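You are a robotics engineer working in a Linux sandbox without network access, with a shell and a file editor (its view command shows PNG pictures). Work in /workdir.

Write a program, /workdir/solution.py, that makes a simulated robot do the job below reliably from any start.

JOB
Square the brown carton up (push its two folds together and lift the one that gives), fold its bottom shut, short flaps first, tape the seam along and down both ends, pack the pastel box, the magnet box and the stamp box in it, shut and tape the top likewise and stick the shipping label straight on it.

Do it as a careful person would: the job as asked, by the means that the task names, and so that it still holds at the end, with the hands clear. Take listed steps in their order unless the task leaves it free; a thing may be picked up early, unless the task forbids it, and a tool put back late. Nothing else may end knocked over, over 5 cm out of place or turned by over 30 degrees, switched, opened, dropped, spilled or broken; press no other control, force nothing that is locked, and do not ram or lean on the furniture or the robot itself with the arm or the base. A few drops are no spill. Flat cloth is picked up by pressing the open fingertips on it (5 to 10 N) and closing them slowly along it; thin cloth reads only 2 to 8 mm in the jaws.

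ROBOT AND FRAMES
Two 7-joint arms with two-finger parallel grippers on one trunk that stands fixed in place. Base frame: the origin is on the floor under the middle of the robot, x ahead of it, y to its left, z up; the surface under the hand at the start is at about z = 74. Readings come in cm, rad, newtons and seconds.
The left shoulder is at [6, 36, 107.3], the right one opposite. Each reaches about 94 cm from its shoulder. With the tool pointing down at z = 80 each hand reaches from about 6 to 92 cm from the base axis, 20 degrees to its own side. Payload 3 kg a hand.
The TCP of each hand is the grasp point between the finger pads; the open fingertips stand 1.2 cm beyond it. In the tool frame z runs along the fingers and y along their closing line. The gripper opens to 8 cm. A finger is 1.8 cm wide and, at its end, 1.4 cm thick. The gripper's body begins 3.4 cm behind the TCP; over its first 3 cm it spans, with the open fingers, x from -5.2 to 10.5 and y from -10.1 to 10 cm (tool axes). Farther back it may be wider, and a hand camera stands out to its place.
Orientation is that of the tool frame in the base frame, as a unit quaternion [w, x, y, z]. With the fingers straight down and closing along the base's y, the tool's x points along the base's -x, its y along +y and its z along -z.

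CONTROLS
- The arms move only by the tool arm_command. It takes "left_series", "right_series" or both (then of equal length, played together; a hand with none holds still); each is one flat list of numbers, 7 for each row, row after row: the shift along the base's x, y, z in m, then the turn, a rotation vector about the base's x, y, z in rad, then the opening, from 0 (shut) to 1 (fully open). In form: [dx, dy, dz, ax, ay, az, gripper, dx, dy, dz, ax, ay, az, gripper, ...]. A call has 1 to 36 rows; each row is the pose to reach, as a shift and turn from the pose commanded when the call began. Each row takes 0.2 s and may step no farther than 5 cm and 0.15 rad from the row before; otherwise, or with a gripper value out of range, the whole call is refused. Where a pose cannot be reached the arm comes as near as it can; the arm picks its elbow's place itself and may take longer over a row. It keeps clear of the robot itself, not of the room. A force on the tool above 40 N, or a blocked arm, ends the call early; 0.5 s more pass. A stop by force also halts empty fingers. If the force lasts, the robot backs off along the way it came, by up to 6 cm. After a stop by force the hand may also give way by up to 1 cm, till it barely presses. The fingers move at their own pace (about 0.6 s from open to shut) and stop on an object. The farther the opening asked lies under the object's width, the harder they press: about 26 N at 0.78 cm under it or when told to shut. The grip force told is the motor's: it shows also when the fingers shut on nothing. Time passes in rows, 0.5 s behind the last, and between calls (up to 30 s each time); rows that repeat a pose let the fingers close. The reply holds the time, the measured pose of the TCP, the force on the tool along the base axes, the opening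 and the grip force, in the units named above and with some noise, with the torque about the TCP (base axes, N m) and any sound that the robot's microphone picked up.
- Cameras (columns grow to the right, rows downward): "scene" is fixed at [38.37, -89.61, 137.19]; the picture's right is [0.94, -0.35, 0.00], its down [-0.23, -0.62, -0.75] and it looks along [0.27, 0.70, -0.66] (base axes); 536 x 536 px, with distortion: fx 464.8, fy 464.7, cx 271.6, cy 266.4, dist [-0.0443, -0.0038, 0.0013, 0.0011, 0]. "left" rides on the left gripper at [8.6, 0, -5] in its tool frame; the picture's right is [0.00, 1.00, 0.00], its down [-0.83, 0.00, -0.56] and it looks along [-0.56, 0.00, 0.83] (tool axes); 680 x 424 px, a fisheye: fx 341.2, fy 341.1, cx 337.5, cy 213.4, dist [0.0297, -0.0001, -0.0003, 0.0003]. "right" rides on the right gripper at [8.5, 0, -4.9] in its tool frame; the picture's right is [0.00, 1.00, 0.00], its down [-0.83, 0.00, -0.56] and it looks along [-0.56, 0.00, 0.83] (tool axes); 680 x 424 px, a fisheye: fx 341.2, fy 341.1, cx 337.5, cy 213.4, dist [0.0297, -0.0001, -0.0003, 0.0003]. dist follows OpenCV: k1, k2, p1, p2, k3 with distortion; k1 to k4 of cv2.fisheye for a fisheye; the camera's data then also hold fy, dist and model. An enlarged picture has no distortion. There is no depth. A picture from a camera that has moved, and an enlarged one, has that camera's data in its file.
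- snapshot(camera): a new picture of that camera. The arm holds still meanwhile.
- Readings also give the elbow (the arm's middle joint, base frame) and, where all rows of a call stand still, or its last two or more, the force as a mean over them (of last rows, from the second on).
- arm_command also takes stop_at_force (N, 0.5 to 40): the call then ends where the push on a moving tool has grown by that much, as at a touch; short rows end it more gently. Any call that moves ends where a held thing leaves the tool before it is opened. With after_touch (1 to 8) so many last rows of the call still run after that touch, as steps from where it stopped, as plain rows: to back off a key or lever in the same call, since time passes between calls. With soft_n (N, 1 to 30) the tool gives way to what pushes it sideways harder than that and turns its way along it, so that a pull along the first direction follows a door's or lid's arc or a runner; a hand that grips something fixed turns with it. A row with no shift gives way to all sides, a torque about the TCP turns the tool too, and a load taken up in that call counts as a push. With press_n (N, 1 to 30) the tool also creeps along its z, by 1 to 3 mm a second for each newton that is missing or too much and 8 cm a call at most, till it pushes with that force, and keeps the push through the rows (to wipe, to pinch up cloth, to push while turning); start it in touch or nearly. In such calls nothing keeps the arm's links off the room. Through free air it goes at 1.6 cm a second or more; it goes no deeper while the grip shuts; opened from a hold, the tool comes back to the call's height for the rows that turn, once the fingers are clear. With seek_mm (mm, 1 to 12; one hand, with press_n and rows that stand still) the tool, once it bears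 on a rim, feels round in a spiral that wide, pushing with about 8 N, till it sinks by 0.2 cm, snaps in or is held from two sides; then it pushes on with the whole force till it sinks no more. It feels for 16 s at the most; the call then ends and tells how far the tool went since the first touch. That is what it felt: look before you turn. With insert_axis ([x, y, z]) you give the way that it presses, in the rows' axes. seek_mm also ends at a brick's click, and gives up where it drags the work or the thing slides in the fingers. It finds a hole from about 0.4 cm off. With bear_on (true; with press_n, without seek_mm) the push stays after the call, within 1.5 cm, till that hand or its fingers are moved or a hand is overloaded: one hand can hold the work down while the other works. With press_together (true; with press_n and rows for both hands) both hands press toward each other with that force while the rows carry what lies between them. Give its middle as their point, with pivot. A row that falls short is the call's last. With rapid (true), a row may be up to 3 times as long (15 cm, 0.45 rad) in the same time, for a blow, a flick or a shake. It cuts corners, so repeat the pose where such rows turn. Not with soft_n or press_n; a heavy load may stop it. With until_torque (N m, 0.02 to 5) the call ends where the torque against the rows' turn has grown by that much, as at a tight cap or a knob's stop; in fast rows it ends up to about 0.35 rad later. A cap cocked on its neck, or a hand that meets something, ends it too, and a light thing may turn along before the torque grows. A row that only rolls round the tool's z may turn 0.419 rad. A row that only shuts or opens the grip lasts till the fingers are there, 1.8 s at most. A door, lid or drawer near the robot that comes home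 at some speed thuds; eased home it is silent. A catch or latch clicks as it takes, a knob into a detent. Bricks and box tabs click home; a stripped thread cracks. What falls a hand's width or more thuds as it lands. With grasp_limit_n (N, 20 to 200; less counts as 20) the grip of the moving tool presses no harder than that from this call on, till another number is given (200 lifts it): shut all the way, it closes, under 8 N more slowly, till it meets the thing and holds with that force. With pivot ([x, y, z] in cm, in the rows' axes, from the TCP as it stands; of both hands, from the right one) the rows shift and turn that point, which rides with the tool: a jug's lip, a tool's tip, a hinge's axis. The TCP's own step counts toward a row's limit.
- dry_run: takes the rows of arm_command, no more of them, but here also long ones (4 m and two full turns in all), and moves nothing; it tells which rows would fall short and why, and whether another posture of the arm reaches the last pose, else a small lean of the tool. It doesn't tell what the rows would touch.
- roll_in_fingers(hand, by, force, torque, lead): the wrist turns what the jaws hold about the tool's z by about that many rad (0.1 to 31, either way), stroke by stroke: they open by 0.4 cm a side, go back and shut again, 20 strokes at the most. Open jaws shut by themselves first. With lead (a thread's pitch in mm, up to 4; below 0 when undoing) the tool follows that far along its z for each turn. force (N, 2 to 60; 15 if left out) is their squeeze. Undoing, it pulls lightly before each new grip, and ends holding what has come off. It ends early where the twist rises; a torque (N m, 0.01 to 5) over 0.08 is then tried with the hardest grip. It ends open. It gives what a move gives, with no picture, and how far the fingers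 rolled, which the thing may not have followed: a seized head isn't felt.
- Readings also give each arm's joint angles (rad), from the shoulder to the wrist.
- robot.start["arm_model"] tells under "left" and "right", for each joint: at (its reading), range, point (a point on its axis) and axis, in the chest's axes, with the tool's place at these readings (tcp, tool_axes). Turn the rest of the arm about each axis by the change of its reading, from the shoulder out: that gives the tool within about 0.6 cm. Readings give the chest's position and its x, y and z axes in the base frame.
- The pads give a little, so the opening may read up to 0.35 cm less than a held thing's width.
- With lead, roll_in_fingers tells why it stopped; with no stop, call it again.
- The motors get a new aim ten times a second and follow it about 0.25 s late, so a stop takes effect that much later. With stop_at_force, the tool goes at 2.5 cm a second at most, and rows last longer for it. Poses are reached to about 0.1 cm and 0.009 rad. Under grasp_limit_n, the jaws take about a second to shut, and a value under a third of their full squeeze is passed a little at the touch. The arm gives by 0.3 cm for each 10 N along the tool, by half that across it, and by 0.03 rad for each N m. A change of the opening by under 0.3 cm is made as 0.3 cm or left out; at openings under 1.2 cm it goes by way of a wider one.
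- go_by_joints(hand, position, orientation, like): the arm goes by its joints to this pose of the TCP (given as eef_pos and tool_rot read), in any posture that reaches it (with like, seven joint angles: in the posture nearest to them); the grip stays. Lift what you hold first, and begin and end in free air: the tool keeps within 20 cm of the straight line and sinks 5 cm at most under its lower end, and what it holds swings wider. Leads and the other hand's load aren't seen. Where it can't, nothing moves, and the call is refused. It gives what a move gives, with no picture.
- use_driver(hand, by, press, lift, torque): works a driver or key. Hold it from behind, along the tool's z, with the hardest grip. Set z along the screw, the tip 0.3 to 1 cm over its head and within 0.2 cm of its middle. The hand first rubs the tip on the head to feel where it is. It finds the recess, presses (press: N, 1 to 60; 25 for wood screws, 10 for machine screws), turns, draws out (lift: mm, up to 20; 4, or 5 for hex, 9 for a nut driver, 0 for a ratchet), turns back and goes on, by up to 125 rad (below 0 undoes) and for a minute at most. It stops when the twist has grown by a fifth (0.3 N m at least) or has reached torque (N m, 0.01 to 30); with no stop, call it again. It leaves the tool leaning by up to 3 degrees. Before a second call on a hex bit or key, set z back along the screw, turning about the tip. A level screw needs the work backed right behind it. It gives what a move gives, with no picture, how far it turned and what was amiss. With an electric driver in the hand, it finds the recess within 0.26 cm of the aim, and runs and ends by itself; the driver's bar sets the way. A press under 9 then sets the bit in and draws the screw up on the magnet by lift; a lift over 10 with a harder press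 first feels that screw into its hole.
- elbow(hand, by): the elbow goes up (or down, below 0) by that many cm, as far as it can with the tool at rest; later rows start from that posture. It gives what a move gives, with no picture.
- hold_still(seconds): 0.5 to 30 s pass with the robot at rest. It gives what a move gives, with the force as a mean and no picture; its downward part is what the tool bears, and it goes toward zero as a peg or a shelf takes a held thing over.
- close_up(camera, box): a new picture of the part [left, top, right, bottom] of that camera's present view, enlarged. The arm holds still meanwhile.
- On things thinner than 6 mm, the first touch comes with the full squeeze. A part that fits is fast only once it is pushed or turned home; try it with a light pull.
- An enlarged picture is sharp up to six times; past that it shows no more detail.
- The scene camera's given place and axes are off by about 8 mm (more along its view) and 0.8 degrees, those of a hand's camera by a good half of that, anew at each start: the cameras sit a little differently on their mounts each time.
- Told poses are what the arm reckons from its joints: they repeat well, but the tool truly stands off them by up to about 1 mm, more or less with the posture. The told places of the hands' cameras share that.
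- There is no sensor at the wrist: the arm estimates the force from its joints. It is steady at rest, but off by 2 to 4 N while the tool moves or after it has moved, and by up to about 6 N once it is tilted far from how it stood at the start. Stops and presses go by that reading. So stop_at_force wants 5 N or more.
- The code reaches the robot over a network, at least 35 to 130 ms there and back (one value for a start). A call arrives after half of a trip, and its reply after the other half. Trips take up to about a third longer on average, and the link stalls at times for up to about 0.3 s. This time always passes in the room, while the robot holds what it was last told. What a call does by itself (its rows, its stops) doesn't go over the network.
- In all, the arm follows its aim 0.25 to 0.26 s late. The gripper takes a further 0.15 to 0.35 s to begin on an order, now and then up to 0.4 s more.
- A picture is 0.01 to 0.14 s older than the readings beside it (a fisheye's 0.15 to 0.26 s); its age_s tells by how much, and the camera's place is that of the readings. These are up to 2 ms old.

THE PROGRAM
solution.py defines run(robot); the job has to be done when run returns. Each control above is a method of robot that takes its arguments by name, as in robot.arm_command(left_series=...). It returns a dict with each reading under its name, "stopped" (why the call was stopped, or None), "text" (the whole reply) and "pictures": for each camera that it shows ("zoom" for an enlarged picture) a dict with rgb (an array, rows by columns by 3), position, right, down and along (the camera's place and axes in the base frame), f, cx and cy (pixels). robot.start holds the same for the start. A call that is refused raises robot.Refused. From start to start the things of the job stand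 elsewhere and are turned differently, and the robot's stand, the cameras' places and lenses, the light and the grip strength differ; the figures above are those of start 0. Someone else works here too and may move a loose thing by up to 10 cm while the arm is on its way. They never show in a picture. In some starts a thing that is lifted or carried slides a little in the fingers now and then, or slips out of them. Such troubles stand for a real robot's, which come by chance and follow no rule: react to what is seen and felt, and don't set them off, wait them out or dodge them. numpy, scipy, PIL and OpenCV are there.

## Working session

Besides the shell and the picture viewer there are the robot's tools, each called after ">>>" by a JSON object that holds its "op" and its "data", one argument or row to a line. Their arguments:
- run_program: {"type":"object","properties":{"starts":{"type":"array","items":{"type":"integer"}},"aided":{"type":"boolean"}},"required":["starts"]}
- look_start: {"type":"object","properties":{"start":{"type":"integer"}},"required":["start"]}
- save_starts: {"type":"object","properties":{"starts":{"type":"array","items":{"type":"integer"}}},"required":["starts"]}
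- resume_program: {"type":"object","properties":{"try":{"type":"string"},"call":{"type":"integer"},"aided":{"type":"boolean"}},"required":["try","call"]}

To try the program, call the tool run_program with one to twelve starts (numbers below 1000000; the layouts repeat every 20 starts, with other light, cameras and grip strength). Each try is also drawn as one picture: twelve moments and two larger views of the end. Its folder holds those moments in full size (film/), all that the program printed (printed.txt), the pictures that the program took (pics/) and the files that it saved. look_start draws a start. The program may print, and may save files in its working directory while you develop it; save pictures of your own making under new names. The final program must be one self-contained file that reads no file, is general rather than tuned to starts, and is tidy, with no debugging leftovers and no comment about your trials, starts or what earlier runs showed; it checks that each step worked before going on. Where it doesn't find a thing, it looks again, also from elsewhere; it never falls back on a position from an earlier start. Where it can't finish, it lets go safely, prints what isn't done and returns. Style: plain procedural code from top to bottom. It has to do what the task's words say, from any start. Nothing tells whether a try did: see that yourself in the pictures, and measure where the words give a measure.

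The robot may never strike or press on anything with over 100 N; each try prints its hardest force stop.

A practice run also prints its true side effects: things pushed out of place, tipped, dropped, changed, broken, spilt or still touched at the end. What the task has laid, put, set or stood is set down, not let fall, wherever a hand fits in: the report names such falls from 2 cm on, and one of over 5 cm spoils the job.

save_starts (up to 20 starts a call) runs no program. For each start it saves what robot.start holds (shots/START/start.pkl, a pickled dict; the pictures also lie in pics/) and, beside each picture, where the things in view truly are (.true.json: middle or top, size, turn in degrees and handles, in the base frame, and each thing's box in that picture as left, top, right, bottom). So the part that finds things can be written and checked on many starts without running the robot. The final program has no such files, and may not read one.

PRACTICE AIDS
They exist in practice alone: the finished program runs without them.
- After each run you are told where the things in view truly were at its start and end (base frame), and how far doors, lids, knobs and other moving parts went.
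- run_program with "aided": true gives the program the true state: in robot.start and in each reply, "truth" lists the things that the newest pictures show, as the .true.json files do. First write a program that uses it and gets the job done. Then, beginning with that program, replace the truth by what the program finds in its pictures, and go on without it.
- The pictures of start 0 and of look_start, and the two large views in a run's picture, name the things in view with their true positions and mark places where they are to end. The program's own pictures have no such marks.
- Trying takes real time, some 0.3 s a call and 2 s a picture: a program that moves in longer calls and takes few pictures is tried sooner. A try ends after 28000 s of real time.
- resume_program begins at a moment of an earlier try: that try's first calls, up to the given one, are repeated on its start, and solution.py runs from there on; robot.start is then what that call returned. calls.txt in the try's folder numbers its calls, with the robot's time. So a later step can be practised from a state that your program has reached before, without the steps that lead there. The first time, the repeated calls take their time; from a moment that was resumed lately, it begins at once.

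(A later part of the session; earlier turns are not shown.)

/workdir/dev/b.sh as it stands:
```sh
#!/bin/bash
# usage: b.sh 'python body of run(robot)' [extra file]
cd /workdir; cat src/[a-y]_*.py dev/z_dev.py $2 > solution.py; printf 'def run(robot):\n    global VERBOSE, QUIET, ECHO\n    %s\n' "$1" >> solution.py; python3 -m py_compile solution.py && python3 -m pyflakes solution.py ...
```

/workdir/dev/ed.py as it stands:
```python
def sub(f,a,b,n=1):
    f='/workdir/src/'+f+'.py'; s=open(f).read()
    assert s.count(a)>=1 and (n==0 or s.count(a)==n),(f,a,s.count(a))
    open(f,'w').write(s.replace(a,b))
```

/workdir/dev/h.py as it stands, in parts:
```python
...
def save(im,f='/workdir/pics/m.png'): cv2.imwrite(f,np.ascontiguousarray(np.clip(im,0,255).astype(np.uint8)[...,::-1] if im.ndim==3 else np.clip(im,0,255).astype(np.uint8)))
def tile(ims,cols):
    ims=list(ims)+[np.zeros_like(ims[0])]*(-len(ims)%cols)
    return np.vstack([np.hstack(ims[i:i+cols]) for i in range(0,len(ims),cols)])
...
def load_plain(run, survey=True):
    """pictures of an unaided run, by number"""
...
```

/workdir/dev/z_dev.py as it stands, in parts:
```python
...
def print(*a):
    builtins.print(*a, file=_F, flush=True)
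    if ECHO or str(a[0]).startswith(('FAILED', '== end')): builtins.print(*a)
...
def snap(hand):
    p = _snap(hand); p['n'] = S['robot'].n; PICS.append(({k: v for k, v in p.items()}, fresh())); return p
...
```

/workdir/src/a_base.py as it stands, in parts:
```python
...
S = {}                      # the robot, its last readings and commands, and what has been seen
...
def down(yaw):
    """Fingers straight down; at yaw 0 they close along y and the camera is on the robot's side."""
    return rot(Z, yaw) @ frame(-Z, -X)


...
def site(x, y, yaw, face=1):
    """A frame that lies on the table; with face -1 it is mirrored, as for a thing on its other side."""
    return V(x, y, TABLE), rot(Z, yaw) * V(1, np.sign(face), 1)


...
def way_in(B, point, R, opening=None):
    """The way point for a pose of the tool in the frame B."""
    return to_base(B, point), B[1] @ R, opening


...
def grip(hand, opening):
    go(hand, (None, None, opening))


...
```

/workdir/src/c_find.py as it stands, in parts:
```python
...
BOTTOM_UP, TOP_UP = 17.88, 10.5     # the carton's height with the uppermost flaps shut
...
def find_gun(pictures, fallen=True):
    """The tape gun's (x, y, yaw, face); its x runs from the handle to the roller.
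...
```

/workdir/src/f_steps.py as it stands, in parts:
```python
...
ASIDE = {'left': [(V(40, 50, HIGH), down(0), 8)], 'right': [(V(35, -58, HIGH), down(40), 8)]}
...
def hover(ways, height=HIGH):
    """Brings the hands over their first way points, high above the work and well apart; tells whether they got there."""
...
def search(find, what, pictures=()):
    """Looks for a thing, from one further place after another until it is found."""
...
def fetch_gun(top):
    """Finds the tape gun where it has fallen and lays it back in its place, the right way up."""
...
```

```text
truly, at the start (base frame, cm): brown carton middle [72.3, -10.7, 74.2], turned -87.0 degrees; pastel box middle [53.5, 16.7, 75.3], turned -91.0 degrees; brown carton inside top [67.9, -10.9, 81.8], turned -87.0 degrees; magnet box middle [62.1, 5.8, 75.6], turned -101.0 degrees; stamp box middle [66.2, 17.4, 75.8], turned 73.0 degrees; shipping label middle [80.3, 14.7, 81.5], turned -61.0 degrees; label feeder middle [82.6, 15.9, 77.7], turned -61.0 degrees; brown carton back bottom flap middle [64.1, -26.1, 75.1], turned to 0.0 degrees (shut 90.0, open 0.0); brown carton front bottom flap middle [63.5, -11.1, 74.2], turned to 0.0 degrees (shut 90.0, open 0.0); brown carton left bottom flap middle [63.7, -7.6, 74.8], turned to 0.0 degrees (shut 90.0, open 0.0); brown carton right bottom flap middle [64.7, -29.6, 74.4], turned to -0.0 degrees (shut 90.0, open 0.0); brown carton back wall middle [73.0, -25.7, 75.1], turned to 178.0 degrees (shut 90.0, open 0.0); brown carton left wall middle [72.2, -7.2, 74.8], turned to 2.0 degrees (shut 90.0, open 0.0); brown carton right wall middle [73.1, -29.2, 74.4], turned to 2.0 degrees (shut 90.0, open 0.0)
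truly, at the end (base frame, cm): brown carton middle [60.9, -14.6, 79.2], turned 0.0 degrees; shipping label middle [61.0, -19.0, 84.5], turned -89.0 degrees; brown carton front top flap middle [61.0, -18.4, 84.3], turned to 90.6 degrees (shut 90.0, open 0.0); brown carton back top flap middle [61.3, -26.1, 84.3], turned to 90.3 degrees (shut 90.0, open 0.0); brown carton back wall middle [61.4, -29.9, 79.2], turned to 91.3 degrees (shut 90.0, open 0.0); brown carton left top flap middle [53.8, -22.2, 83.5], turned to 96.0 degrees (shut 90.0, open 0.0); brown carton right top flap middle [68.5, -22.3, 83.6], turned to 94.6 degrees (shut 90.0, open 0.0); red tape gun middle [68.1, -50.4, 76.9], turned 10.0 degrees; brown carton left wall middle [50.0, -22.4, 79.2], turned to 88.7 degrees (shut 90.0, open 0.0); brown carton right wall middle [72.3, -22.2, 79.2], turned to 88.7 degrees (shut 90.0, open 0.0); label feeder middle [82.6, 15.9, 77.7], turned -61.0 degrees
truly, parts that move: brown carton back bottom flap turns from 90 (shut) to 0 (open) degrees: 0 at the start, -2 to 90.6 on the way, 90 at the end; brown carton front bottom flap turns from 90 (shut) to 0 (open) degrees: 0 at the start, 0 to 90.5 on the way, 90 at the end; brown carton left bottom flap turns from 90 (shut) to 0 (open) degrees: 0 at the start, -0.5 to 159.4 on the way, 91.1 at the end; brown carton right bottom flap turns from 90 (shut) to 0 (open) degrees: -0 at the start, -0.6 to 163.4 on the way, 93.4 at the end; brown carton back wall turns from 90 (shut) to 0 (open) degrees: 178 at the start, 71 to 178 on the way, 91.3 at the end; brown carton left wall turns from 90 (shut) to 0 (open) degrees: 2 at the start, 2 to 109 on the way, 88.7 at the end; brown carton right wall turns from 90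 (shut) to 0 (open) degrees: 2 at the start, 2 to 109 on the way, 88.7 at the end; brown carton right top flap turns from 90 (shut) to 0 (open) degrees: -0 at the start, -36.3 to 159.7 on the way, 94.6 at the end
The carton is packed, taped and labelled.

start 514: the program ran to its end; ended at 1065 s after 650 calls; force stops 0; side effects: none; picture: runs/100_start514/film.png
truly, at the start (base frame, cm): brown carton middle [68.7, -27.2, 74.2], turned -112.0 degrees; pastel box middle [48.2, -6.5, 75.3], turned 127.0 degrees; brown carton inside top [64.5, -25.5, 81.8], turned -112.0 degrees; magnet box middle [49.4, 10.3, 75.6], turned -51.0 degrees; stamp box middle [66.1, -4.4, 75.8], turned -118.0 degrees; shipping label middle [78.3, 1.8, 81.5], turned -121.0 degrees; brown carton back bottom flap middle [54.8, -37.7, 75.1], turned to 0.0 degrees (shut 90.0, open 0.0); brown carton right bottom flap middle [53.8, -41.1, 74.4], turned to -0.0 degrees (shut 90.0, open 0.0); brown carton back wall middle [63.0, -41.1, 75.1], turned to 178.0 degrees (shut 90.0, open 0.0); brown carton right wall middle [61.7, -44.4, 74.4], turned to 2.0 degrees (shut 90.0, open 0.0); brown carton front bottom flap middle [60.4, -23.9, 74.2], turned to 0.0 degrees (shut 90.0, open 0.0); brown carton left bottom flap middle [62.1, -20.7, 74.8], turned to 0.0 degrees (shut 90.0, open 0.0); brown carton back top flap middle [71.2, -44.4, 75.1], turned to 0.0 degrees (shut 90.0, open 0.0); brown carton left wall middle [70.0, -23.9, 74.8], turned to 2.0 degrees (shut 90.0, open 0.0); brown carton right top flap middle [69.6, -47.5, 74.4], turned to -0.0 degrees (shut 90.0, open 0.0); label feeder middle [80.5, 0.5, 77.7], turned -121.0 degrees
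truly, at the end (base frame, cm): brown carton middle [55.4, -17.2, 79.2], turned 0.0 degrees; shipping label middle [55.7, -21.7, 84.5], turned -89.0 degrees; brown carton back top flap middle [56.0, -28.8, 84.3], turned to 90.2 degrees (shut 90.0, open 0.0); brown carton front top flap middle [55.4, -21.0, 84.3], turned to 90.5 degrees (shut 90.0, open 0.0); brown carton back wall middle [56.0, -32.6, 79.2], turned to 92.1 degrees (shut 90.0, open 0.0); brown carton left top flap middle [48.3, -24.8, 83.5], turned to 96.2 degrees (shut 90.0, open 0.0); brown carton right top flap middle [63.1, -25.0, 83.7], turned to 92.8 degrees (shut 90.0, open 0.0); brown carton left wall middle [44.5, -25.0, 79.2], turned to 87.9 degrees (shut 90.0, open 0.0); brown carton right wall middle [66.9, -24.8, 79.2], turned to 87.9 degrees (shut 90.0, open 0.0); red tape gun middle [63.1, -65.8, 76.9], turned 9.0 degrees; label feeder middle [80.6, 0.5, 77.7], turned -121.0 degrees
truly, parts that move: brown carton back bottom flap turns from 90 (shut) to 0 (open) degrees: 0 at the start, -1.9 to 90.5 on the way, 90 at the end; brown carton right bottom flap turns from 90 (shut) to 0 (open) degrees: -0 at the start, -0.4 to 161.8 on the way, 92.4 at the end; brown carton back wall turns from 90 (shut) to 0 (open) degrees: 178 at the start, 70.7 to 178 on the way, 92.1 at the end; brown carton right wall turns from 90 (shut) to 0 (open) degrees: 2 at the start, 2 to 109.3 on the way, 87.9 at the end; brown carton front bottom flap turns from 90 (shut) to 0 (open) degrees: 0 at the start, -0.1 to 90.5 on the way, 90 at the end; brown carton left bottom flap turns from 90 (shut) to 0 (open) degrees: 0 at the start, 0 to 158.4 on the way, 90.6 at the end; brown carton back top flap turns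 from 90 (shut) to 0 (open) degrees: 0 at the start, -122.6 to 90.4 on the way, 90.2 at the end; brown carton left wall turns from 90 (shut) to 0 (open) degrees: 2 at the start, 2 to 109.3 on the way, 87.9 at the end
The carton is packed, taped and labelled.

start 517: the program ran to its end; ended at 1108 s after 690 calls; force stops 0; side effects: none; picture: runs/100_start517/film.png
truly, at the start (base frame, cm): brown carton middle [61.3, -25.1, 74.2], turned -91.0 degrees; pastel box middle [60.7, 10.1, 75.3], turned -90.0 degrees; brown carton inside top [56.8, -25.0, 81.8], turned -91.0 degrees; magnet box middle [57.4, -4.8, 75.6], turned 146.0 degrees; stamp box middle [67.8, -2.8, 75.8], turned -30.0 degrees; shipping label middle [69.3, 10.1, 81.5], turned -79.0 degrees; brown carton back bottom flap middle [52.2, -40.0, 75.1], turned to 0.0 degrees (shut 90.0, open 0.0); brown carton front bottom flap middle [52.4, -25.0, 74.2], turned to 0.0 degrees (shut 90.0, open 0.0); brown carton left bottom flap middle [52.8, -21.5, 74.8], turned to 0.0 degrees (shut 90.0, open 0.0); brown carton back wall middle [61.1, -40.0, 75.1], turned to 178.0 degrees (shut 90.0, open 0.0); brown carton left wall middle [61.3, -21.5, 74.8], turned to 2.0 degrees (shut 90.0, open 0.0); brown carton back top flap middle [70.0, -40.1, 75.1], turned to 0.0 degrees (shut 90.0, open 0.0); brown carton front top flap middle [70.1, -25.1, 74.2], turned to 0.0 degrees (shut 90.0, open 0.0); brown carton left top flap middle [69.8, -21.6, 74.8], turned to 0.0 degrees (shut 90.0, open 0.0); label feeder middle [71.8, 10.6, 77.7], turned -79.0 degrees
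truly, at the end (base frame, cm): brown carton middle [57.4, -16.3, 79.2], turned 18.0 degrees; stamp box middle [60.1, -23.7, 81.9], turned 109.0 degrees; shipping label middle [69.3, 10.1, 81.5], turned -79.0 degrees; red tape gun middle [68.1, -65.6, 76.9], turned 9.0 degrees
truly, parts that move: brown carton back bottom flap turns from 90 (shut) to 0 (open) degrees: 0 at the start, -1.9 to 90.5 on the way, 90 at the end; brown carton front bottom flap turns from 90 (shut) to 0 (open) degrees: 0 at the start, 0 to 90.5 on the way, 90 at the end; brown carton left bottom flap turns from 90 (shut) to 0 (open) degrees: 0 at the start, -0.6 to 160 on the way, 91.4 at the end; brown carton back wall turns from 90 (shut) to 0 (open) degrees: 178 at the start, 70.9 to 178 on the way, 92.5 at the end; brown carton left wall turns from 90 (shut) to 0 (open) degrees: 2 at the start, 2 to 109.1 on the way, 87.5 at the end; brown carton back top flap turns from 90 (shut) to 0 (open) degrees: 0 at the start, -122.9 to 90.4 on the way, 41.2 at the end; brown carton front top flap turns from 90 (shut) to 0 (open) degrees: 0 at the start, -124.7 to 90.5 on the way, 40.6 at the end; brown carton left top flap turns from 90 (shut) to 0 (open) degrees: 0 at the start, -37 to 162.7 on the way, 96.4 at the end
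Stopped: the tape gun could not be laid back. Not done: tape top, stick label.

start 519: the program ran to its end; ended at 1196 s after 731 calls; force stops 0; side effects: none; picture: runs/100_start519/film.png
truly, at the start (base frame, cm): brown carton middle [58.3, -21.6, 74.2], turned -52.0 degrees; pastel box middle [58.0, 13.3, 75.3], turned -16.0 degrees; brown carton inside top [54.8, -24.4, 81.8], turned -52.0 degrees; magnet box middle [53.3, -1.8, 75.6], turned 17.0 degrees; stamp box middle [80.0, -11.5, 75.8], turned 124.0 degrees; shipping label middle [77.4, 8.9, 81.5], turned -97.0 degrees; brown carton back bottom flap middle [60.5, -38.9, 75.1], turned to 0.0 degrees (shut 90.0, open 0.0); brown carton front bottom flap middle [51.3, -27.1, 74.2], turned to 0.0 degrees (shut 90.0, open 0.0); brown carton left bottom flap middle [49.4, -24.1, 74.8], turned to 0.0 degrees (shut 90.0, open 0.0); brown carton right bottom flap middle [62.9, -41.5, 74.4], turned to -0.0 degrees (shut 90.0, open 0.0); brown carton back wall middle [67.5, -33.5, 75.1], turned to 178.0 degrees (shut 90.0, open 0.0); brown carton left top flap middle [62.9, -13.7, 74.8], turned to 0.0 degrees (shut 90.0, open 0.0); brown carton left wall middle [56.2, -18.9, 74.8], turned to 2.0 degrees (shut 90.0, open 0.0); brown carton front top flap middle [65.3, -16.2, 74.2], turned to 0.0 degrees (shut 90.0, open 0.0); red tape gun middle [62.9, -60.6, 76.9], turned 10.0 degrees; label feeder middle [79.9, 8.5, 77.7], turned -97.0 degrees
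truly, at the end (base frame, cm): brown carton middle [58.3, -15.9, 79.2], turned 0.0 degrees; shipping label middle [58.5, -20.5, 84.5], turned -88.0 degrees; brown carton front top flap middle [58.3, -19.7, 84.3], turned to 90.5 degrees (shut 90.0, open 0.0); brown carton back top flap middle [58.8, -27.4, 84.3], turned to 90.2 degrees (shut 90.0, open 0.0); brown carton back wall middle [58.8, -31.3, 79.2], turned to 91.9 degrees (shut 90.0, open 0.0); brown carton left top flap middle [51.1, -23.5, 83.6], turned to 95.3 degrees (shut 90.0, open 0.0); brown carton right top flap middle [65.9, -23.7, 83.6], turned to 94.0 degrees (shut 90.0, open 0.0); red tape gun middle [63.7, -60.8, 76.9], turned 10.0 degrees; brown carton left wall middle [47.3, -23.7, 79.2], turned to 88.1 degrees (shut 90.0, open 0.0); brown carton right wall middle [69.7, -23.5, 79.2], turned to 88.1 degrees (shut 90.0, open 0.0); label feeder middle [79.9, 8.6, 77.7], turned -97.0 degrees
truly, parts that move: brown carton back bottom flap turns from 90 (shut) to 0 (open) degrees: 0 at the start, -1.9 to 90.5 on the way, 90 at the end; brown carton front bottom flap turns from 90 (shut) to 0 (open) degrees: 0 at the start, -0.1 to 90.5 on the way, 90 at the end; brown carton left bottom flap turns from 90 (shut) to 0 (open) degrees: 0 at the start, -0.7 to 158.5 on the way, 90.8 at the end; brown carton right bottom flap turns from 90 (shut) to 0 (open) degrees: -0 at the start, -1 to 161.3 on the way, 92 at the end; brown carton back wall turns from 90 (shut) to 0 (open) degrees: 178 at the start, 70.7 to 178 on the way, 91.9 at the end; brown carton left top flap turns from 90 (shut) to 0 (open) degrees: 0 at the start, -36.3 to 160.9 on the way, 95.3 at the end; brown carton left wall turns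 from 90 (shut) to 0 (open) degrees: 2 at the start, 2 to 109.3 on the way, 88.1 at the end; brown carton front top flap turns from 90 (shut) to 0 (open) degrees: 0 at the start, -124.4 to 90.5 on the way, 90.5 at the end
The carton is packed, taped and labelled.

start 521: the program ran to its end; ended at 1037 s after 634 calls; force stops 0; side effects: none; picture: runs/100_start521/film.png
truly, at the start (base frame, cm): brown carton middle [68.6, -13.9, 74.2], turned -77.0 degrees; pastel box middle [55.9, 23.7, 75.3], turned -50.0 degrees; brown carton inside top [64.2, -14.9, 81.8], turned -77.0 degrees; magnet box middle [55.1, 3.5, 75.6], turned 3.0 degrees; stamp box middle [64.9, 4.0, 75.8], turned -136.0 degrees; shipping label middle [71.9, 20.2, 81.5], turned -59.0 degrees; label feeder middle [74.1, 21.5, 77.7], turned -59.0 degrees; brown carton front bottom flap middle [59.9, -16.0, 74.2], turned to 0.0 degrees (shut 90.0, open 0.0); brown carton back bottom flap middle [63.3, -30.6, 75.1], turned to 0.0 degrees (shut 90.0, open 0.0); brown carton left bottom flap middle [59.5, -12.4, 74.8], turned to 0.0 degrees (shut 90.0, open 0.0); brown carton right bottom flap middle [64.5, -33.9, 74.4], turned to -0.0 degrees (shut 90.0, open 0.0); brown carton back wall middle [72.0, -28.5, 75.1], turned to 178.0 degrees (shut 90.0, open 0.0); brown carton left wall middle [67.8, -10.5, 74.8], turned to 2.0 degrees (shut 90.0, open 0.0); brown carton right wall middle [72.8, -32.0, 74.4], turned to 2.0 degrees (shut 90.0, open 0.0); red tape gun middle [62.9, -50.6, 76.9], turned 10.0 degrees; brown carton left top flap middle [76.1, -8.6, 74.8], turned to 0.0 degrees (shut 90.0, open 0.0)
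truly, at the end (base frame, cm): brown carton middle [57.1, -15.9, 79.2], turned 0.0 degrees; shipping label middle [56.9, -20.5, 84.5], turned -90.0 degrees; brown carton front top flap middle [57.1, -19.7, 84.3], turned to 90.6 degrees (shut 90.0, open 0.0); brown carton back top flap middle [57.3, -27.5, 84.3], turned to 90.4 degrees (shut 90.0, open 0.0); brown carton back wall middle [57.3, -31.3, 79.2], turned to 90.6 degrees (shut 90.0, open 0.0); brown carton left top flap middle [49.8, -23.6, 83.5], turned to 96.0 degrees (shut 90.0, open 0.0); brown carton right top flap middle [64.6, -23.6, 83.6], turned to 94.2 degrees (shut 90.0, open 0.0); red tape gun middle [63.3, -50.6, 76.9], turned 10.0 degrees; brown carton left wall middle [46.0, -23.6, 79.2], turned to 89.4 degrees (shut 90.0, open 0.0); brown carton right wall middle [68.4, -23.6, 79.2], turned to 89.4 degrees (shut 90.0, open 0.0); label feeder middle [74.1, 21.5, 77.7], turned -59.0 degrees
truly, parts that move: brown carton front bottom flap turns from 90 (shut) to 0 (open) degrees: 0 at the start, -0.2 to 90.6 on the way, 90 at the end; brown carton back bottom flap turns from 90 (shut) to 0 (open) degrees: 0 at the start, -1.9 to 90.7 on the way, 90 at the end; brown carton left bottom flap turns from 90 (shut) to 0 (open) degrees: 0 at the start, 0 to 159.2 on the way, 91.2 at the end; brown carton right bottom flap turns from 90 (shut) to 0 (open) degrees: -0 at the start, -1.3 to 162.9 on the way, 93.2 at the end; brown carton back wall turns from 90 (shut) to 0 (open) degrees: 178 at the start, 70.7 to 178 on the way, 90.6 at the end; brown carton left wall turns from 90 (shut) to 0 (open) degrees: 2 at the start, 2 to 109.3 on the way, 89.4 at the end; brown carton right wall turns from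 90 (shut) to 0 (open) degrees: 2 at the start, 2 to 109.3 on the way, 89.4 at the end; brown carton left top flap turns from 90 (shut) to 0 (open) degrees: 0 at the start, -36.1 to 161.7 on the way, 96 at the end
The carton is packed, taped and labelled.

start 523: the program ran to its end; ended at 1248 s after 742 calls; force stops 0; side effects: none; picture: runs/100_start523/film.png
truly, at the start (base frame, cm): brown carton middle [46.0, -14.9, 74.2], turned -78.0 degrees; pastel box middle [57.1, 16.8, 75.3], turned 81.0 degrees; brown carton inside top [41.6, -15.9, 81.8], turned -78.0 degrees; magnet box middle [59.1, 1.0, 75.6], turned 179.0 degrees; stamp box middle [70.8, -4.3, 75.8], turned 145.0 degrees; shipping label middle [69.0, 11.1, 81.5], turned -93.0 degrees; label feeder middle [71.6, 11.0, 77.7], turned -93.0 degrees; brown carton back top flap middle [57.8, -27.6, 75.1], turned to 0.0 degrees (shut 90.0, open 0.0); brown carton back wall middle [49.2, -29.5, 75.1], turned to 178.0 degrees (shut 90.0, open 0.0); brown carton back bottom flap middle [40.5, -31.4, 75.1], turned to 0.0 degrees (shut 90.0, open 0.0); brown carton front top flap middle [54.6, -13.0, 74.2], turned to 0.0 degrees (shut 90.0, open 0.0); brown carton left top flap middle [53.5, -9.6, 74.8], turned to 0.0 degrees (shut 90.0, open 0.0); brown carton right bottom flap middle [41.6, -34.8, 74.4], turned to -0.0 degrees (shut 90.0, open 0.0); brown carton left wall middle [45.2, -11.5, 74.8], turned to 2.0 degrees (shut 90.0, open 0.0); brown carton front bottom flap middle [37.3, -16.8, 74.2], turned to 0.0 degrees (shut 90.0, open 0.0); brown carton left bottom flap middle [36.9, -13.3, 74.8], turned to 0.0 degrees (shut 90.0, open 0.0)
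truly, at the end (base frame, cm): brown carton middle [56.5, -16.0, 79.2], turned 0.0 degrees; shipping label middle [56.4, -20.6, 84.5], turned -90.0 degrees; brown carton front top flap middle [56.5, -19.8, 84.3], turned to 90.8 degrees (shut 90.0, open 0.0); brown carton back top flap middle [56.5, -27.6, 84.3], turned to 90.6 degrees (shut 90.0, open 0.0); brown carton back wall middle [56.5, -31.4, 79.2], turned to 90.0 degrees (shut 90.0, open 0.0); brown carton left top flap middle [49.1, -23.7, 83.4], turned to 97.1 degrees (shut 90.0, open 0.0); red tape gun middle [53.0, -55.8, 76.9], turned 10.0 degrees; brown carton right top flap middle [63.9, -23.7, 83.4], turned to 97.1 degrees (shut 90.0, open 0.0); brown carton left wall middle [45.3, -23.7, 79.2], turned to 90.0 degrees (shut 90.0, open 0.0); label feeder middle [71.6, 11.0, 77.7], turned -93.0 degrees; brown carton right wall middle [67.7, -23.7, 79.2], turned to 90.0 degrees (shut 90.0, open 0.0); carton leaflet middle [84.3, -32.1, 87.3], turned -94.0 degrees
truly, parts that move: brown carton back top flap turns from 90 (shut) to 0 (open) degrees: 0 at the start, -123 to 90.8 on the way, 90.6 at the end; brown carton back wall turns from 90 (shut) to 0 (open) degrees: 178 at the start, 71.1 to 178 on the way, 90 at the end; brown carton back bottom flap turns from 90 (shut) to 0 (open) degrees: 0 at the start, -1.9 to 90.8 on the way, 90 at the end; brown carton front top flap turns from 90 (shut) to 0 (open) degrees: 0 at the start, -123.5 to 90.8 on the way, 90.8 at the end; brown carton left top flap turns from 90 (shut) to 0 (open) degrees: 0 at the start, -36.5 to 163.3 on the way, 97.1 at the end; brown carton right bottom flap turns from 90 (shut) to 0 (open) degrees: -0 at the start, -0.8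 to 162 on the way, 93 at the end; brown carton left wall turns from 90 (shut) to 0 (open) degrees: 2 at the start, 2 to 108.9 on the way, 90 at the end; brown carton front bottom flap turns from 90 (shut) to 0 (open) degrees: 0 at the start, 0 to 90.8 on the way, 90 at the end
The carton is packed, taped and labelled.
```

```bash
cd /workdir; head -5 runs/100_start517/calls.txt | cut -c1-250; echo ...; sed -n '540,695p' runs/100_start517/calls.txt | cut -c1-170; ls runs/100_start517/pics | tail -50 | tr '\n' ' '
```

```text
1 1.2 s arm_command
2 2.7 s arm_command
3 4.0 s arm_command
4 5.1 s hold_still
5 5.1 s snapshot
...
540 886.7 s arm_command
541 887.5 s arm_command
542 889.8 s arm_command
543 890.9 s arm_command
544 893.5 s go_by_joints
545 894.7 s arm_command
546 895.7 s hold_still
547 895.8 s snapshot
548 897.7 s arm_command
549 903.1 s arm_command
550 904.7 s arm_command
551 905.8 s hold_still
552 905.8 s snapshot
553 907.4 s arm_command
554 909.1 s arm_command
555 911.2 s arm_command
556 913.1 s arm_command
557 915.3 s go_by_joints
558 916.1 s arm_command
559 917.9 s go_by_joints
560 919.0 s arm_command
561 920.1 s hold_still
562 920.1 s snapshot
563 921.2 s hold_still
564 921.2 s snapshot
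565 924.0 s go_by_joints
566 924.7 s arm_command
567 927.0 s go_by_joints
568 928.3 s arm_command
569 929.4 s hold_still
570 929.4 s snapshot
571 931.4 s arm_command
572 936.7 s arm_command
573 938.4 s arm_command
574 939.4 s hold_still
575 939.4 s snapshot
576 941.0 s arm_command
577 943.3 s arm_command
578 945.5 s arm_command
579 947.3 s arm_command
580 948.5 s arm_command
581 949.8 s arm_command
582 950.5 s arm_command
583 952.4 s arm_command
584 954.3 s go_by_joints
585 955.4 s arm_command
586 957.7 s go_by_joints
587 958.5 s arm_command
588 959.5 s hold_still
589 959.5 s snapshot
590 960.6 s hold_still
591 960.6 s snapshot
592 963.3 s go_by_joints
593 964.1 s arm_command
594 966.1 s go_by_joints
595 967.3 s arm_command
596 968.3 s hold_still
597 968.4 s snapshot
598 970.4 s arm_command
599 975.8 s arm_command
600 977.6 s arm_command
601 978.7 s hold_still
602 978.7 s snapshot
603 980.3 s arm_command
604 982.4 s arm_command
605 984.6 s arm_command
606 986.5 s arm_command
607 988.0 s arm_command
608 989.1 s arm_command
609 989.9 s arm_command
610 991.6 s arm_command
611 993.5 s go_by_joints
612 994.6 s arm_command
613 996.9 s go_by_joints
614 997.6 s arm_command
615 998.7 s hold_still
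616 998.7 s snapshot
617 999.8 s hold_still
618 999.8 s snapshot
619 1002.5 s go_by_joints
620 1003.3 s arm_command
621 1005.4 s go_by_joints
622 1006.6 s arm_command
623 1007.6 s hold_still
624 1007.6 s snapshot
625 1009.5 s arm_command
626 1014.9 s arm_command
627 1016.2 s arm_command
628 1017.3 s hold_still
629 1017.3 s snapshot
630 1018.9 s arm_command
631 1021.1 s arm_command
632 1023.2 s arm_command
633 1025.1 s arm_command
634 1026.2 s arm_command
635 1027.3 s arm_command
636 1028.1 s arm_command
637 1029.8 s arm_command
638 1031.7 s go_by_joints
639 1032.8 s arm_command
640 1035.3 s go_by_joints
641 1036.0 s arm_command
642 1037.0 s hold_still
643 1037.1 s snapshot
644 1038.2 s hold_still
645 1038.2 s snapshot
646 1040.9 s go_by_joints
647 1041.6 s arm_command
648 1043.9 s go_by_joints
649 1045.0 s arm_command
650 1046.1 s hold_still
651 1046.1 s snapshot
652 1048.0 s arm_command
653 1053.4 s arm_command
654 1055.0 s arm_command
655 1056.1 s hold_still
656 1056.1 s snapshot
657 1057.7 s arm_command
658 1059.9 s arm_command
659 1062.0 s arm_command
660 1064.0 s arm_command
661 1064.9 s arm_command
662 1066.0 s arm_command
663 1066.8 s arm_command
664 1068.5 s arm_command
665 1070.4 s go_by_joints
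666 1071.5 s arm_command
667 1074.6 s go_by_joints
668 1075.3 s arm_command
669 1076.3 s hold_still
670 1076.4 s snapshot
671 1077.4 s hold_still
672 1077.5 s snapshot
673 1081.0 s go_by_joints
674 1081.7 s arm_command
675 1083.8 s go_by_joints
676 1084.9 s arm_command
677 1086.0 s hold_still
678 1086.0 s snapshot
679 1087.9 s arm_command
680 1093.3 s arm_command
681 1095.1 s arm_command
682 1096.2 s hold_still
683 1096.2 s snapshot
684 1097.8 s arm_command
685 1100.0 s arm_command
686 1102.1 s arm_command
687 1104.1 s arm_command
688 1105.2 s arm_command
689 1106.3 s arm_command
690 1108.1 s arm_command
560_right.json 560_right.png 576_left.json 576_left.png 578_right.json 578_right.png 599_right.json 599_right.png 605_right.json 605_right.png 615_left.json 615_left.png 617_right.json 617_right.png 623_right.json 623_right.png 628_right.json 628_right.png 643_left.json 643_left.png 645_right.json 645_right.png 651_right.json 651_right.png 656_right.json 656_right.png 670_left.json 670_left.png 672_right.json 672_right.png 679_right.json 679_right.png 684_right.json 684_right.png 698_left.json 698_left.png 700_right.json 700_right.png 706_right.json 706_right.png 711_right.json 711_right.png 726_left.json 726_left.png 728_right.json 728_right.png 734_right.json 734_right.png 739_right.json 739_right.png 
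```

View /workdir/runs/100_start517/film.png

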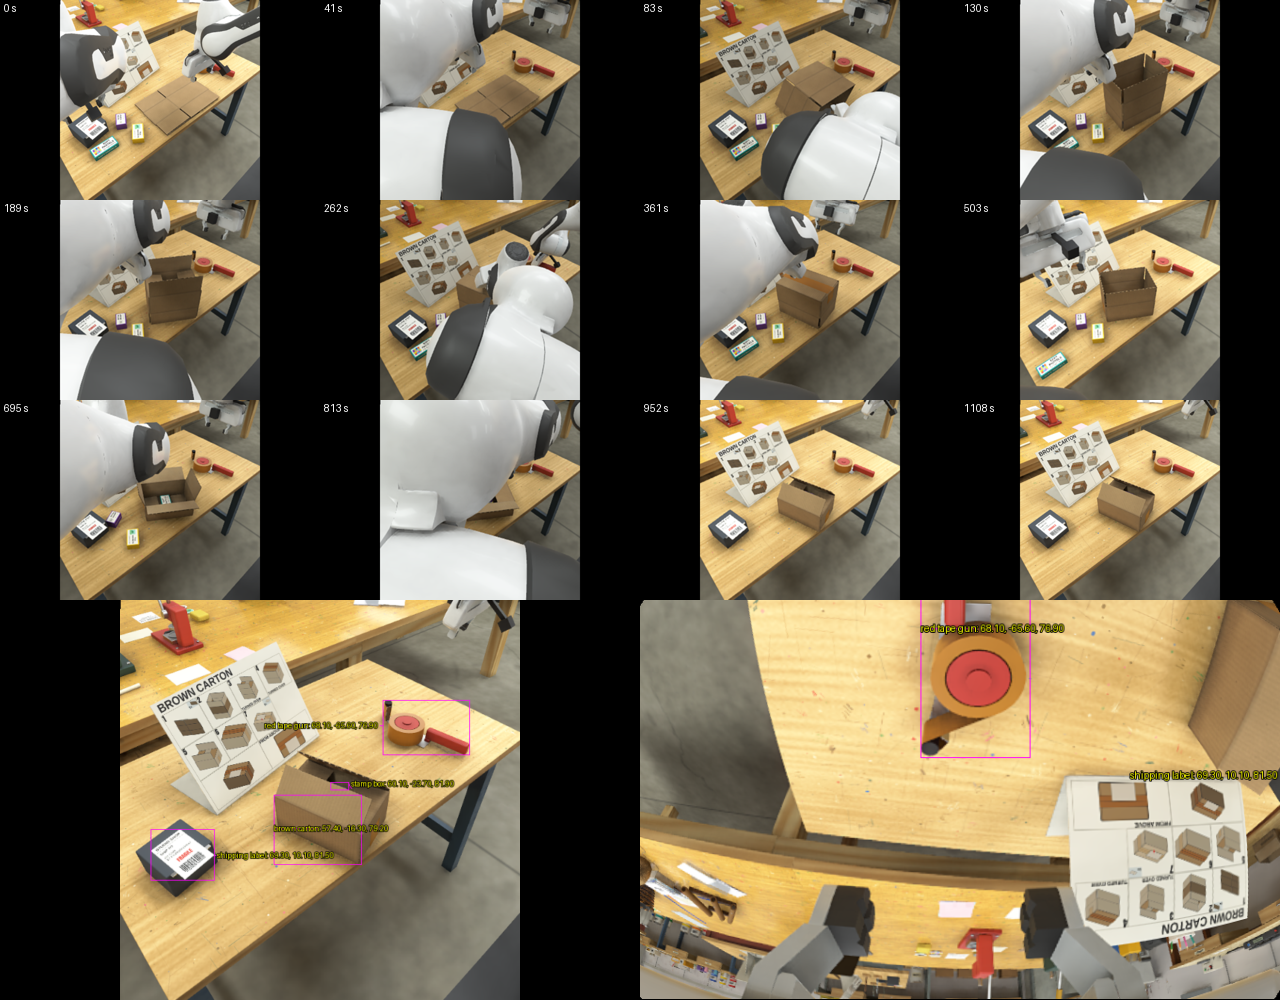

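```bash
cd /workdir/dev; cat > t2.py <<'EOF'
from h import *
np.set_printoptions(precision=1,suppress=True)
P=load_plain('100_start517')
ks=list(P); print(ks[:8])
print('rest',find_gun([P[k] for k in ks[:6]],False))
for k in (599,615,617,623,645,651,672,679,700,706,728,734):
    if P[k]['hand']=='right': print(k,np.round(P[k]['tcp']),find_gun([P[k]]))
save(tile([P[k]['rgb'] for k in (599,605,617,623)],2))
EOF
python3 t2.py
```

```text
[6, 8, 15, 17, 25, 27, 35, 37]
rest [ 67.9 -65.5   9.5   1. ]
599 [ 58. -67. 109.] [ 68.5 -65.2   9.1   1. ]
617 [ 50. -42. 118.] [ 67.5 -65.9  38.    2. ]
623 [ 60. -72. 109.] [ 68.6 -66.6  14.2   1. ]
645 [ 50. -42. 118.] [ 66.9 -64.7  32.    2. ]
651 [ 58. -70. 109.] [ 67.8 -65.3   9.5   1. ]
672 [ 50. -42. 118.] [ 67.1 -65.   32.    2. ]
679 [ 58. -70. 109.] [ 67.9 -65.4   9.5   1. ]
700 [ 50. -42. 118.] [ 67.1 -64.9  31.5   2. ]
706 [ 59. -70. 109.] [ 67.8 -65.3   9.6   1. ]
728 [ 50. -42. 118.] [ 67.  -65.   31.2   2. ]
734 [ 58. -70. 109.] [ 67.8 -65.4   9.5   1. ]
```

View /workdir/pics/m.png

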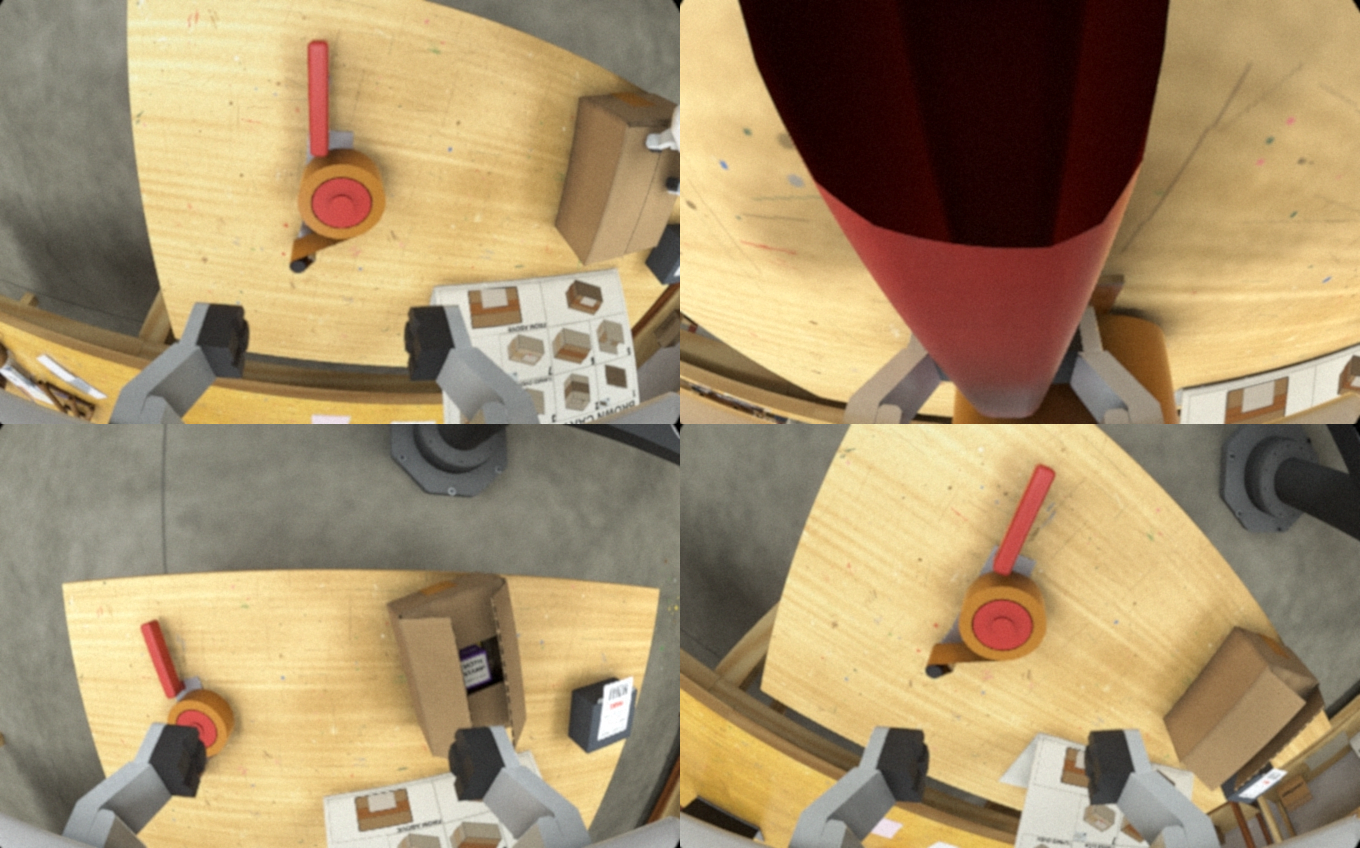

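```bash
cd /workdir; ls -la runs/100_start502 | head -20; grep -v "s \(arm_command\|go_by_joints\|snapshot\|hold_still\)$" runs/100_start502/calls.txt | head; ls runs/100_start502/film; cat runs/100_start502/pics/006_left.json | head -c 900
```

```text
total 1480
drwxr-xr-x   4 agent agent    4096 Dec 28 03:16 .
drwxr-xr-x 217 agent agent   12288 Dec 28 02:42 ..
-rw-r--r--   1 agent agent   16772 Jan  1  1970 calls.txt
drwxr-xr-x   2 agent agent    4096 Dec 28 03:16 film
-rw-r--r--   1 agent agent 1379728 Jan  1  1970 film.png
drwxr-xr-x   2 agent agent    4096 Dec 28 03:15 pics
-rw-r--r--   1 agent agent      42 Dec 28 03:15 printed.txt
-rw-r--r--   1 agent agent   85612 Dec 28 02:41 solution.py
00_0s.png
01_43s.png
02_96s.png
03_137s.png
04_190s.png
05_268s.png
06_416s.png
07_580s.png
08_717s.png
09_851s.png
10_1048s.png
11_1191s.pngcat: runs/100_start502/pics/006_left.json: No such file or directory
```

```bash
cd /workdir/dev; cat > t.py <<'EOF'
from ed import sub
sub('f_steps', '''def take_gun(top):
''', '''def look_at_gun(attempt):
    """Where the tape gun lies as seen from close above, from a little farther back with each attempt."""
    hover({'right': [way_in(site(*S['gun'][:3]), X * (-10 - 3 * (attempt % 3)), down(0), 5)]})
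    return find_gun([snap('right')])


def take_gun(top):
''')
sub('f_steps', '''        hover({'right': [way_in(site(*S['gun'][:3]), X * (-10 - 3 * (attempt % 3)), down(0), 5)]})
        place = find_gun([snap('right')])
        if place is None:
''', '''        place = look_at_gun(attempt)
        if place is None:
''')
sub('f_steps', '''    for _ in range(5):
        grip('right', 5)
        S['gun'] = search(find_gun, 'the tape gun')
        if np.all(np.abs(S['gun'] - S['gun rest']) < (2, 2, 10, 1)):
            return
        hover({'left': ASIDE['left']})
        try:
''', '''    for attempt in range(6):
        grip('right', 5)
        S['gun'] = search(find_gun, 'the tape gun')
        hover({'left': ASIDE['left']})
        place = look_at_gun(attempt)
        if place is not None and np.all(np.abs(place - S['gun rest']) < (2, 2, 10, 1)):
            S['gun'] = place
            return
        try:
''')
EOF
python3 t.py; sed -n '/^def fetch_gun/,/^def tape_bottom/p' ../src/f_steps.py
cat > x.py <<'EOF'
def x1():
    fetch_gun(TOP_UP)
EOF
./b.sh 'ECHO=False; dev_run(robot,[survey,x1]+STEPS[1:9])' dev/x.py
```

```text
def fetch_gun(top):
    """Finds the tape gun where it has fallen and lays it back in its place, the right way up."""
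    for attempt in range(6):
        grip('right', 5)
        S['gun'] = search(find_gun, 'the tape gun')
        hover({'left': ASIDE['left']})
        place = look_at_gun(attempt)
        if place is not None and np.all(np.abs(place - S['gun rest']) < (2, 2, 10, 1)):
            S['gun'] = place
            return
        try:
            take_gun(top)
            if S['gun'][3] < 0:
                turn_gun()
            return_gun()
        except Slipped:
            pass
    raise Failed('the tape gun could not be laid back')


def seal(top, walls):
    """Shuts the long flaps and tapes them, anew if the tape gun slips or the tape leaves a gap."""
    firmness, place = 1.0, None
    for _ in range(6):
        if place is None or np.any(np.abs(S['carton'] - place) > (1.5, 1.5, 5)):
            B, S['flaps'] = slide_carton(lambda B: taping_burden(B, top), 18, top, S['flaps'], walls)
            place = S['carton']
        hold_shut(B, top, S['flaps'])
        laid = False
        try:
            raise_gun(B, top)
            run_tape(B, top, firmness)
            laid, firmness = True, min(firmness + 0.15, 1.3)
            return_gun()
        except Slipped:
            fetch_gun(top)
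        B, _, S['flaps'] = look_at_carton(top, SHUT)
        if laid and np.mean(S['flaps'][:2]) > 66 and taped(B, top):
            return
    raise Failed('the seam could not be taped')


def tape_bottom():
```

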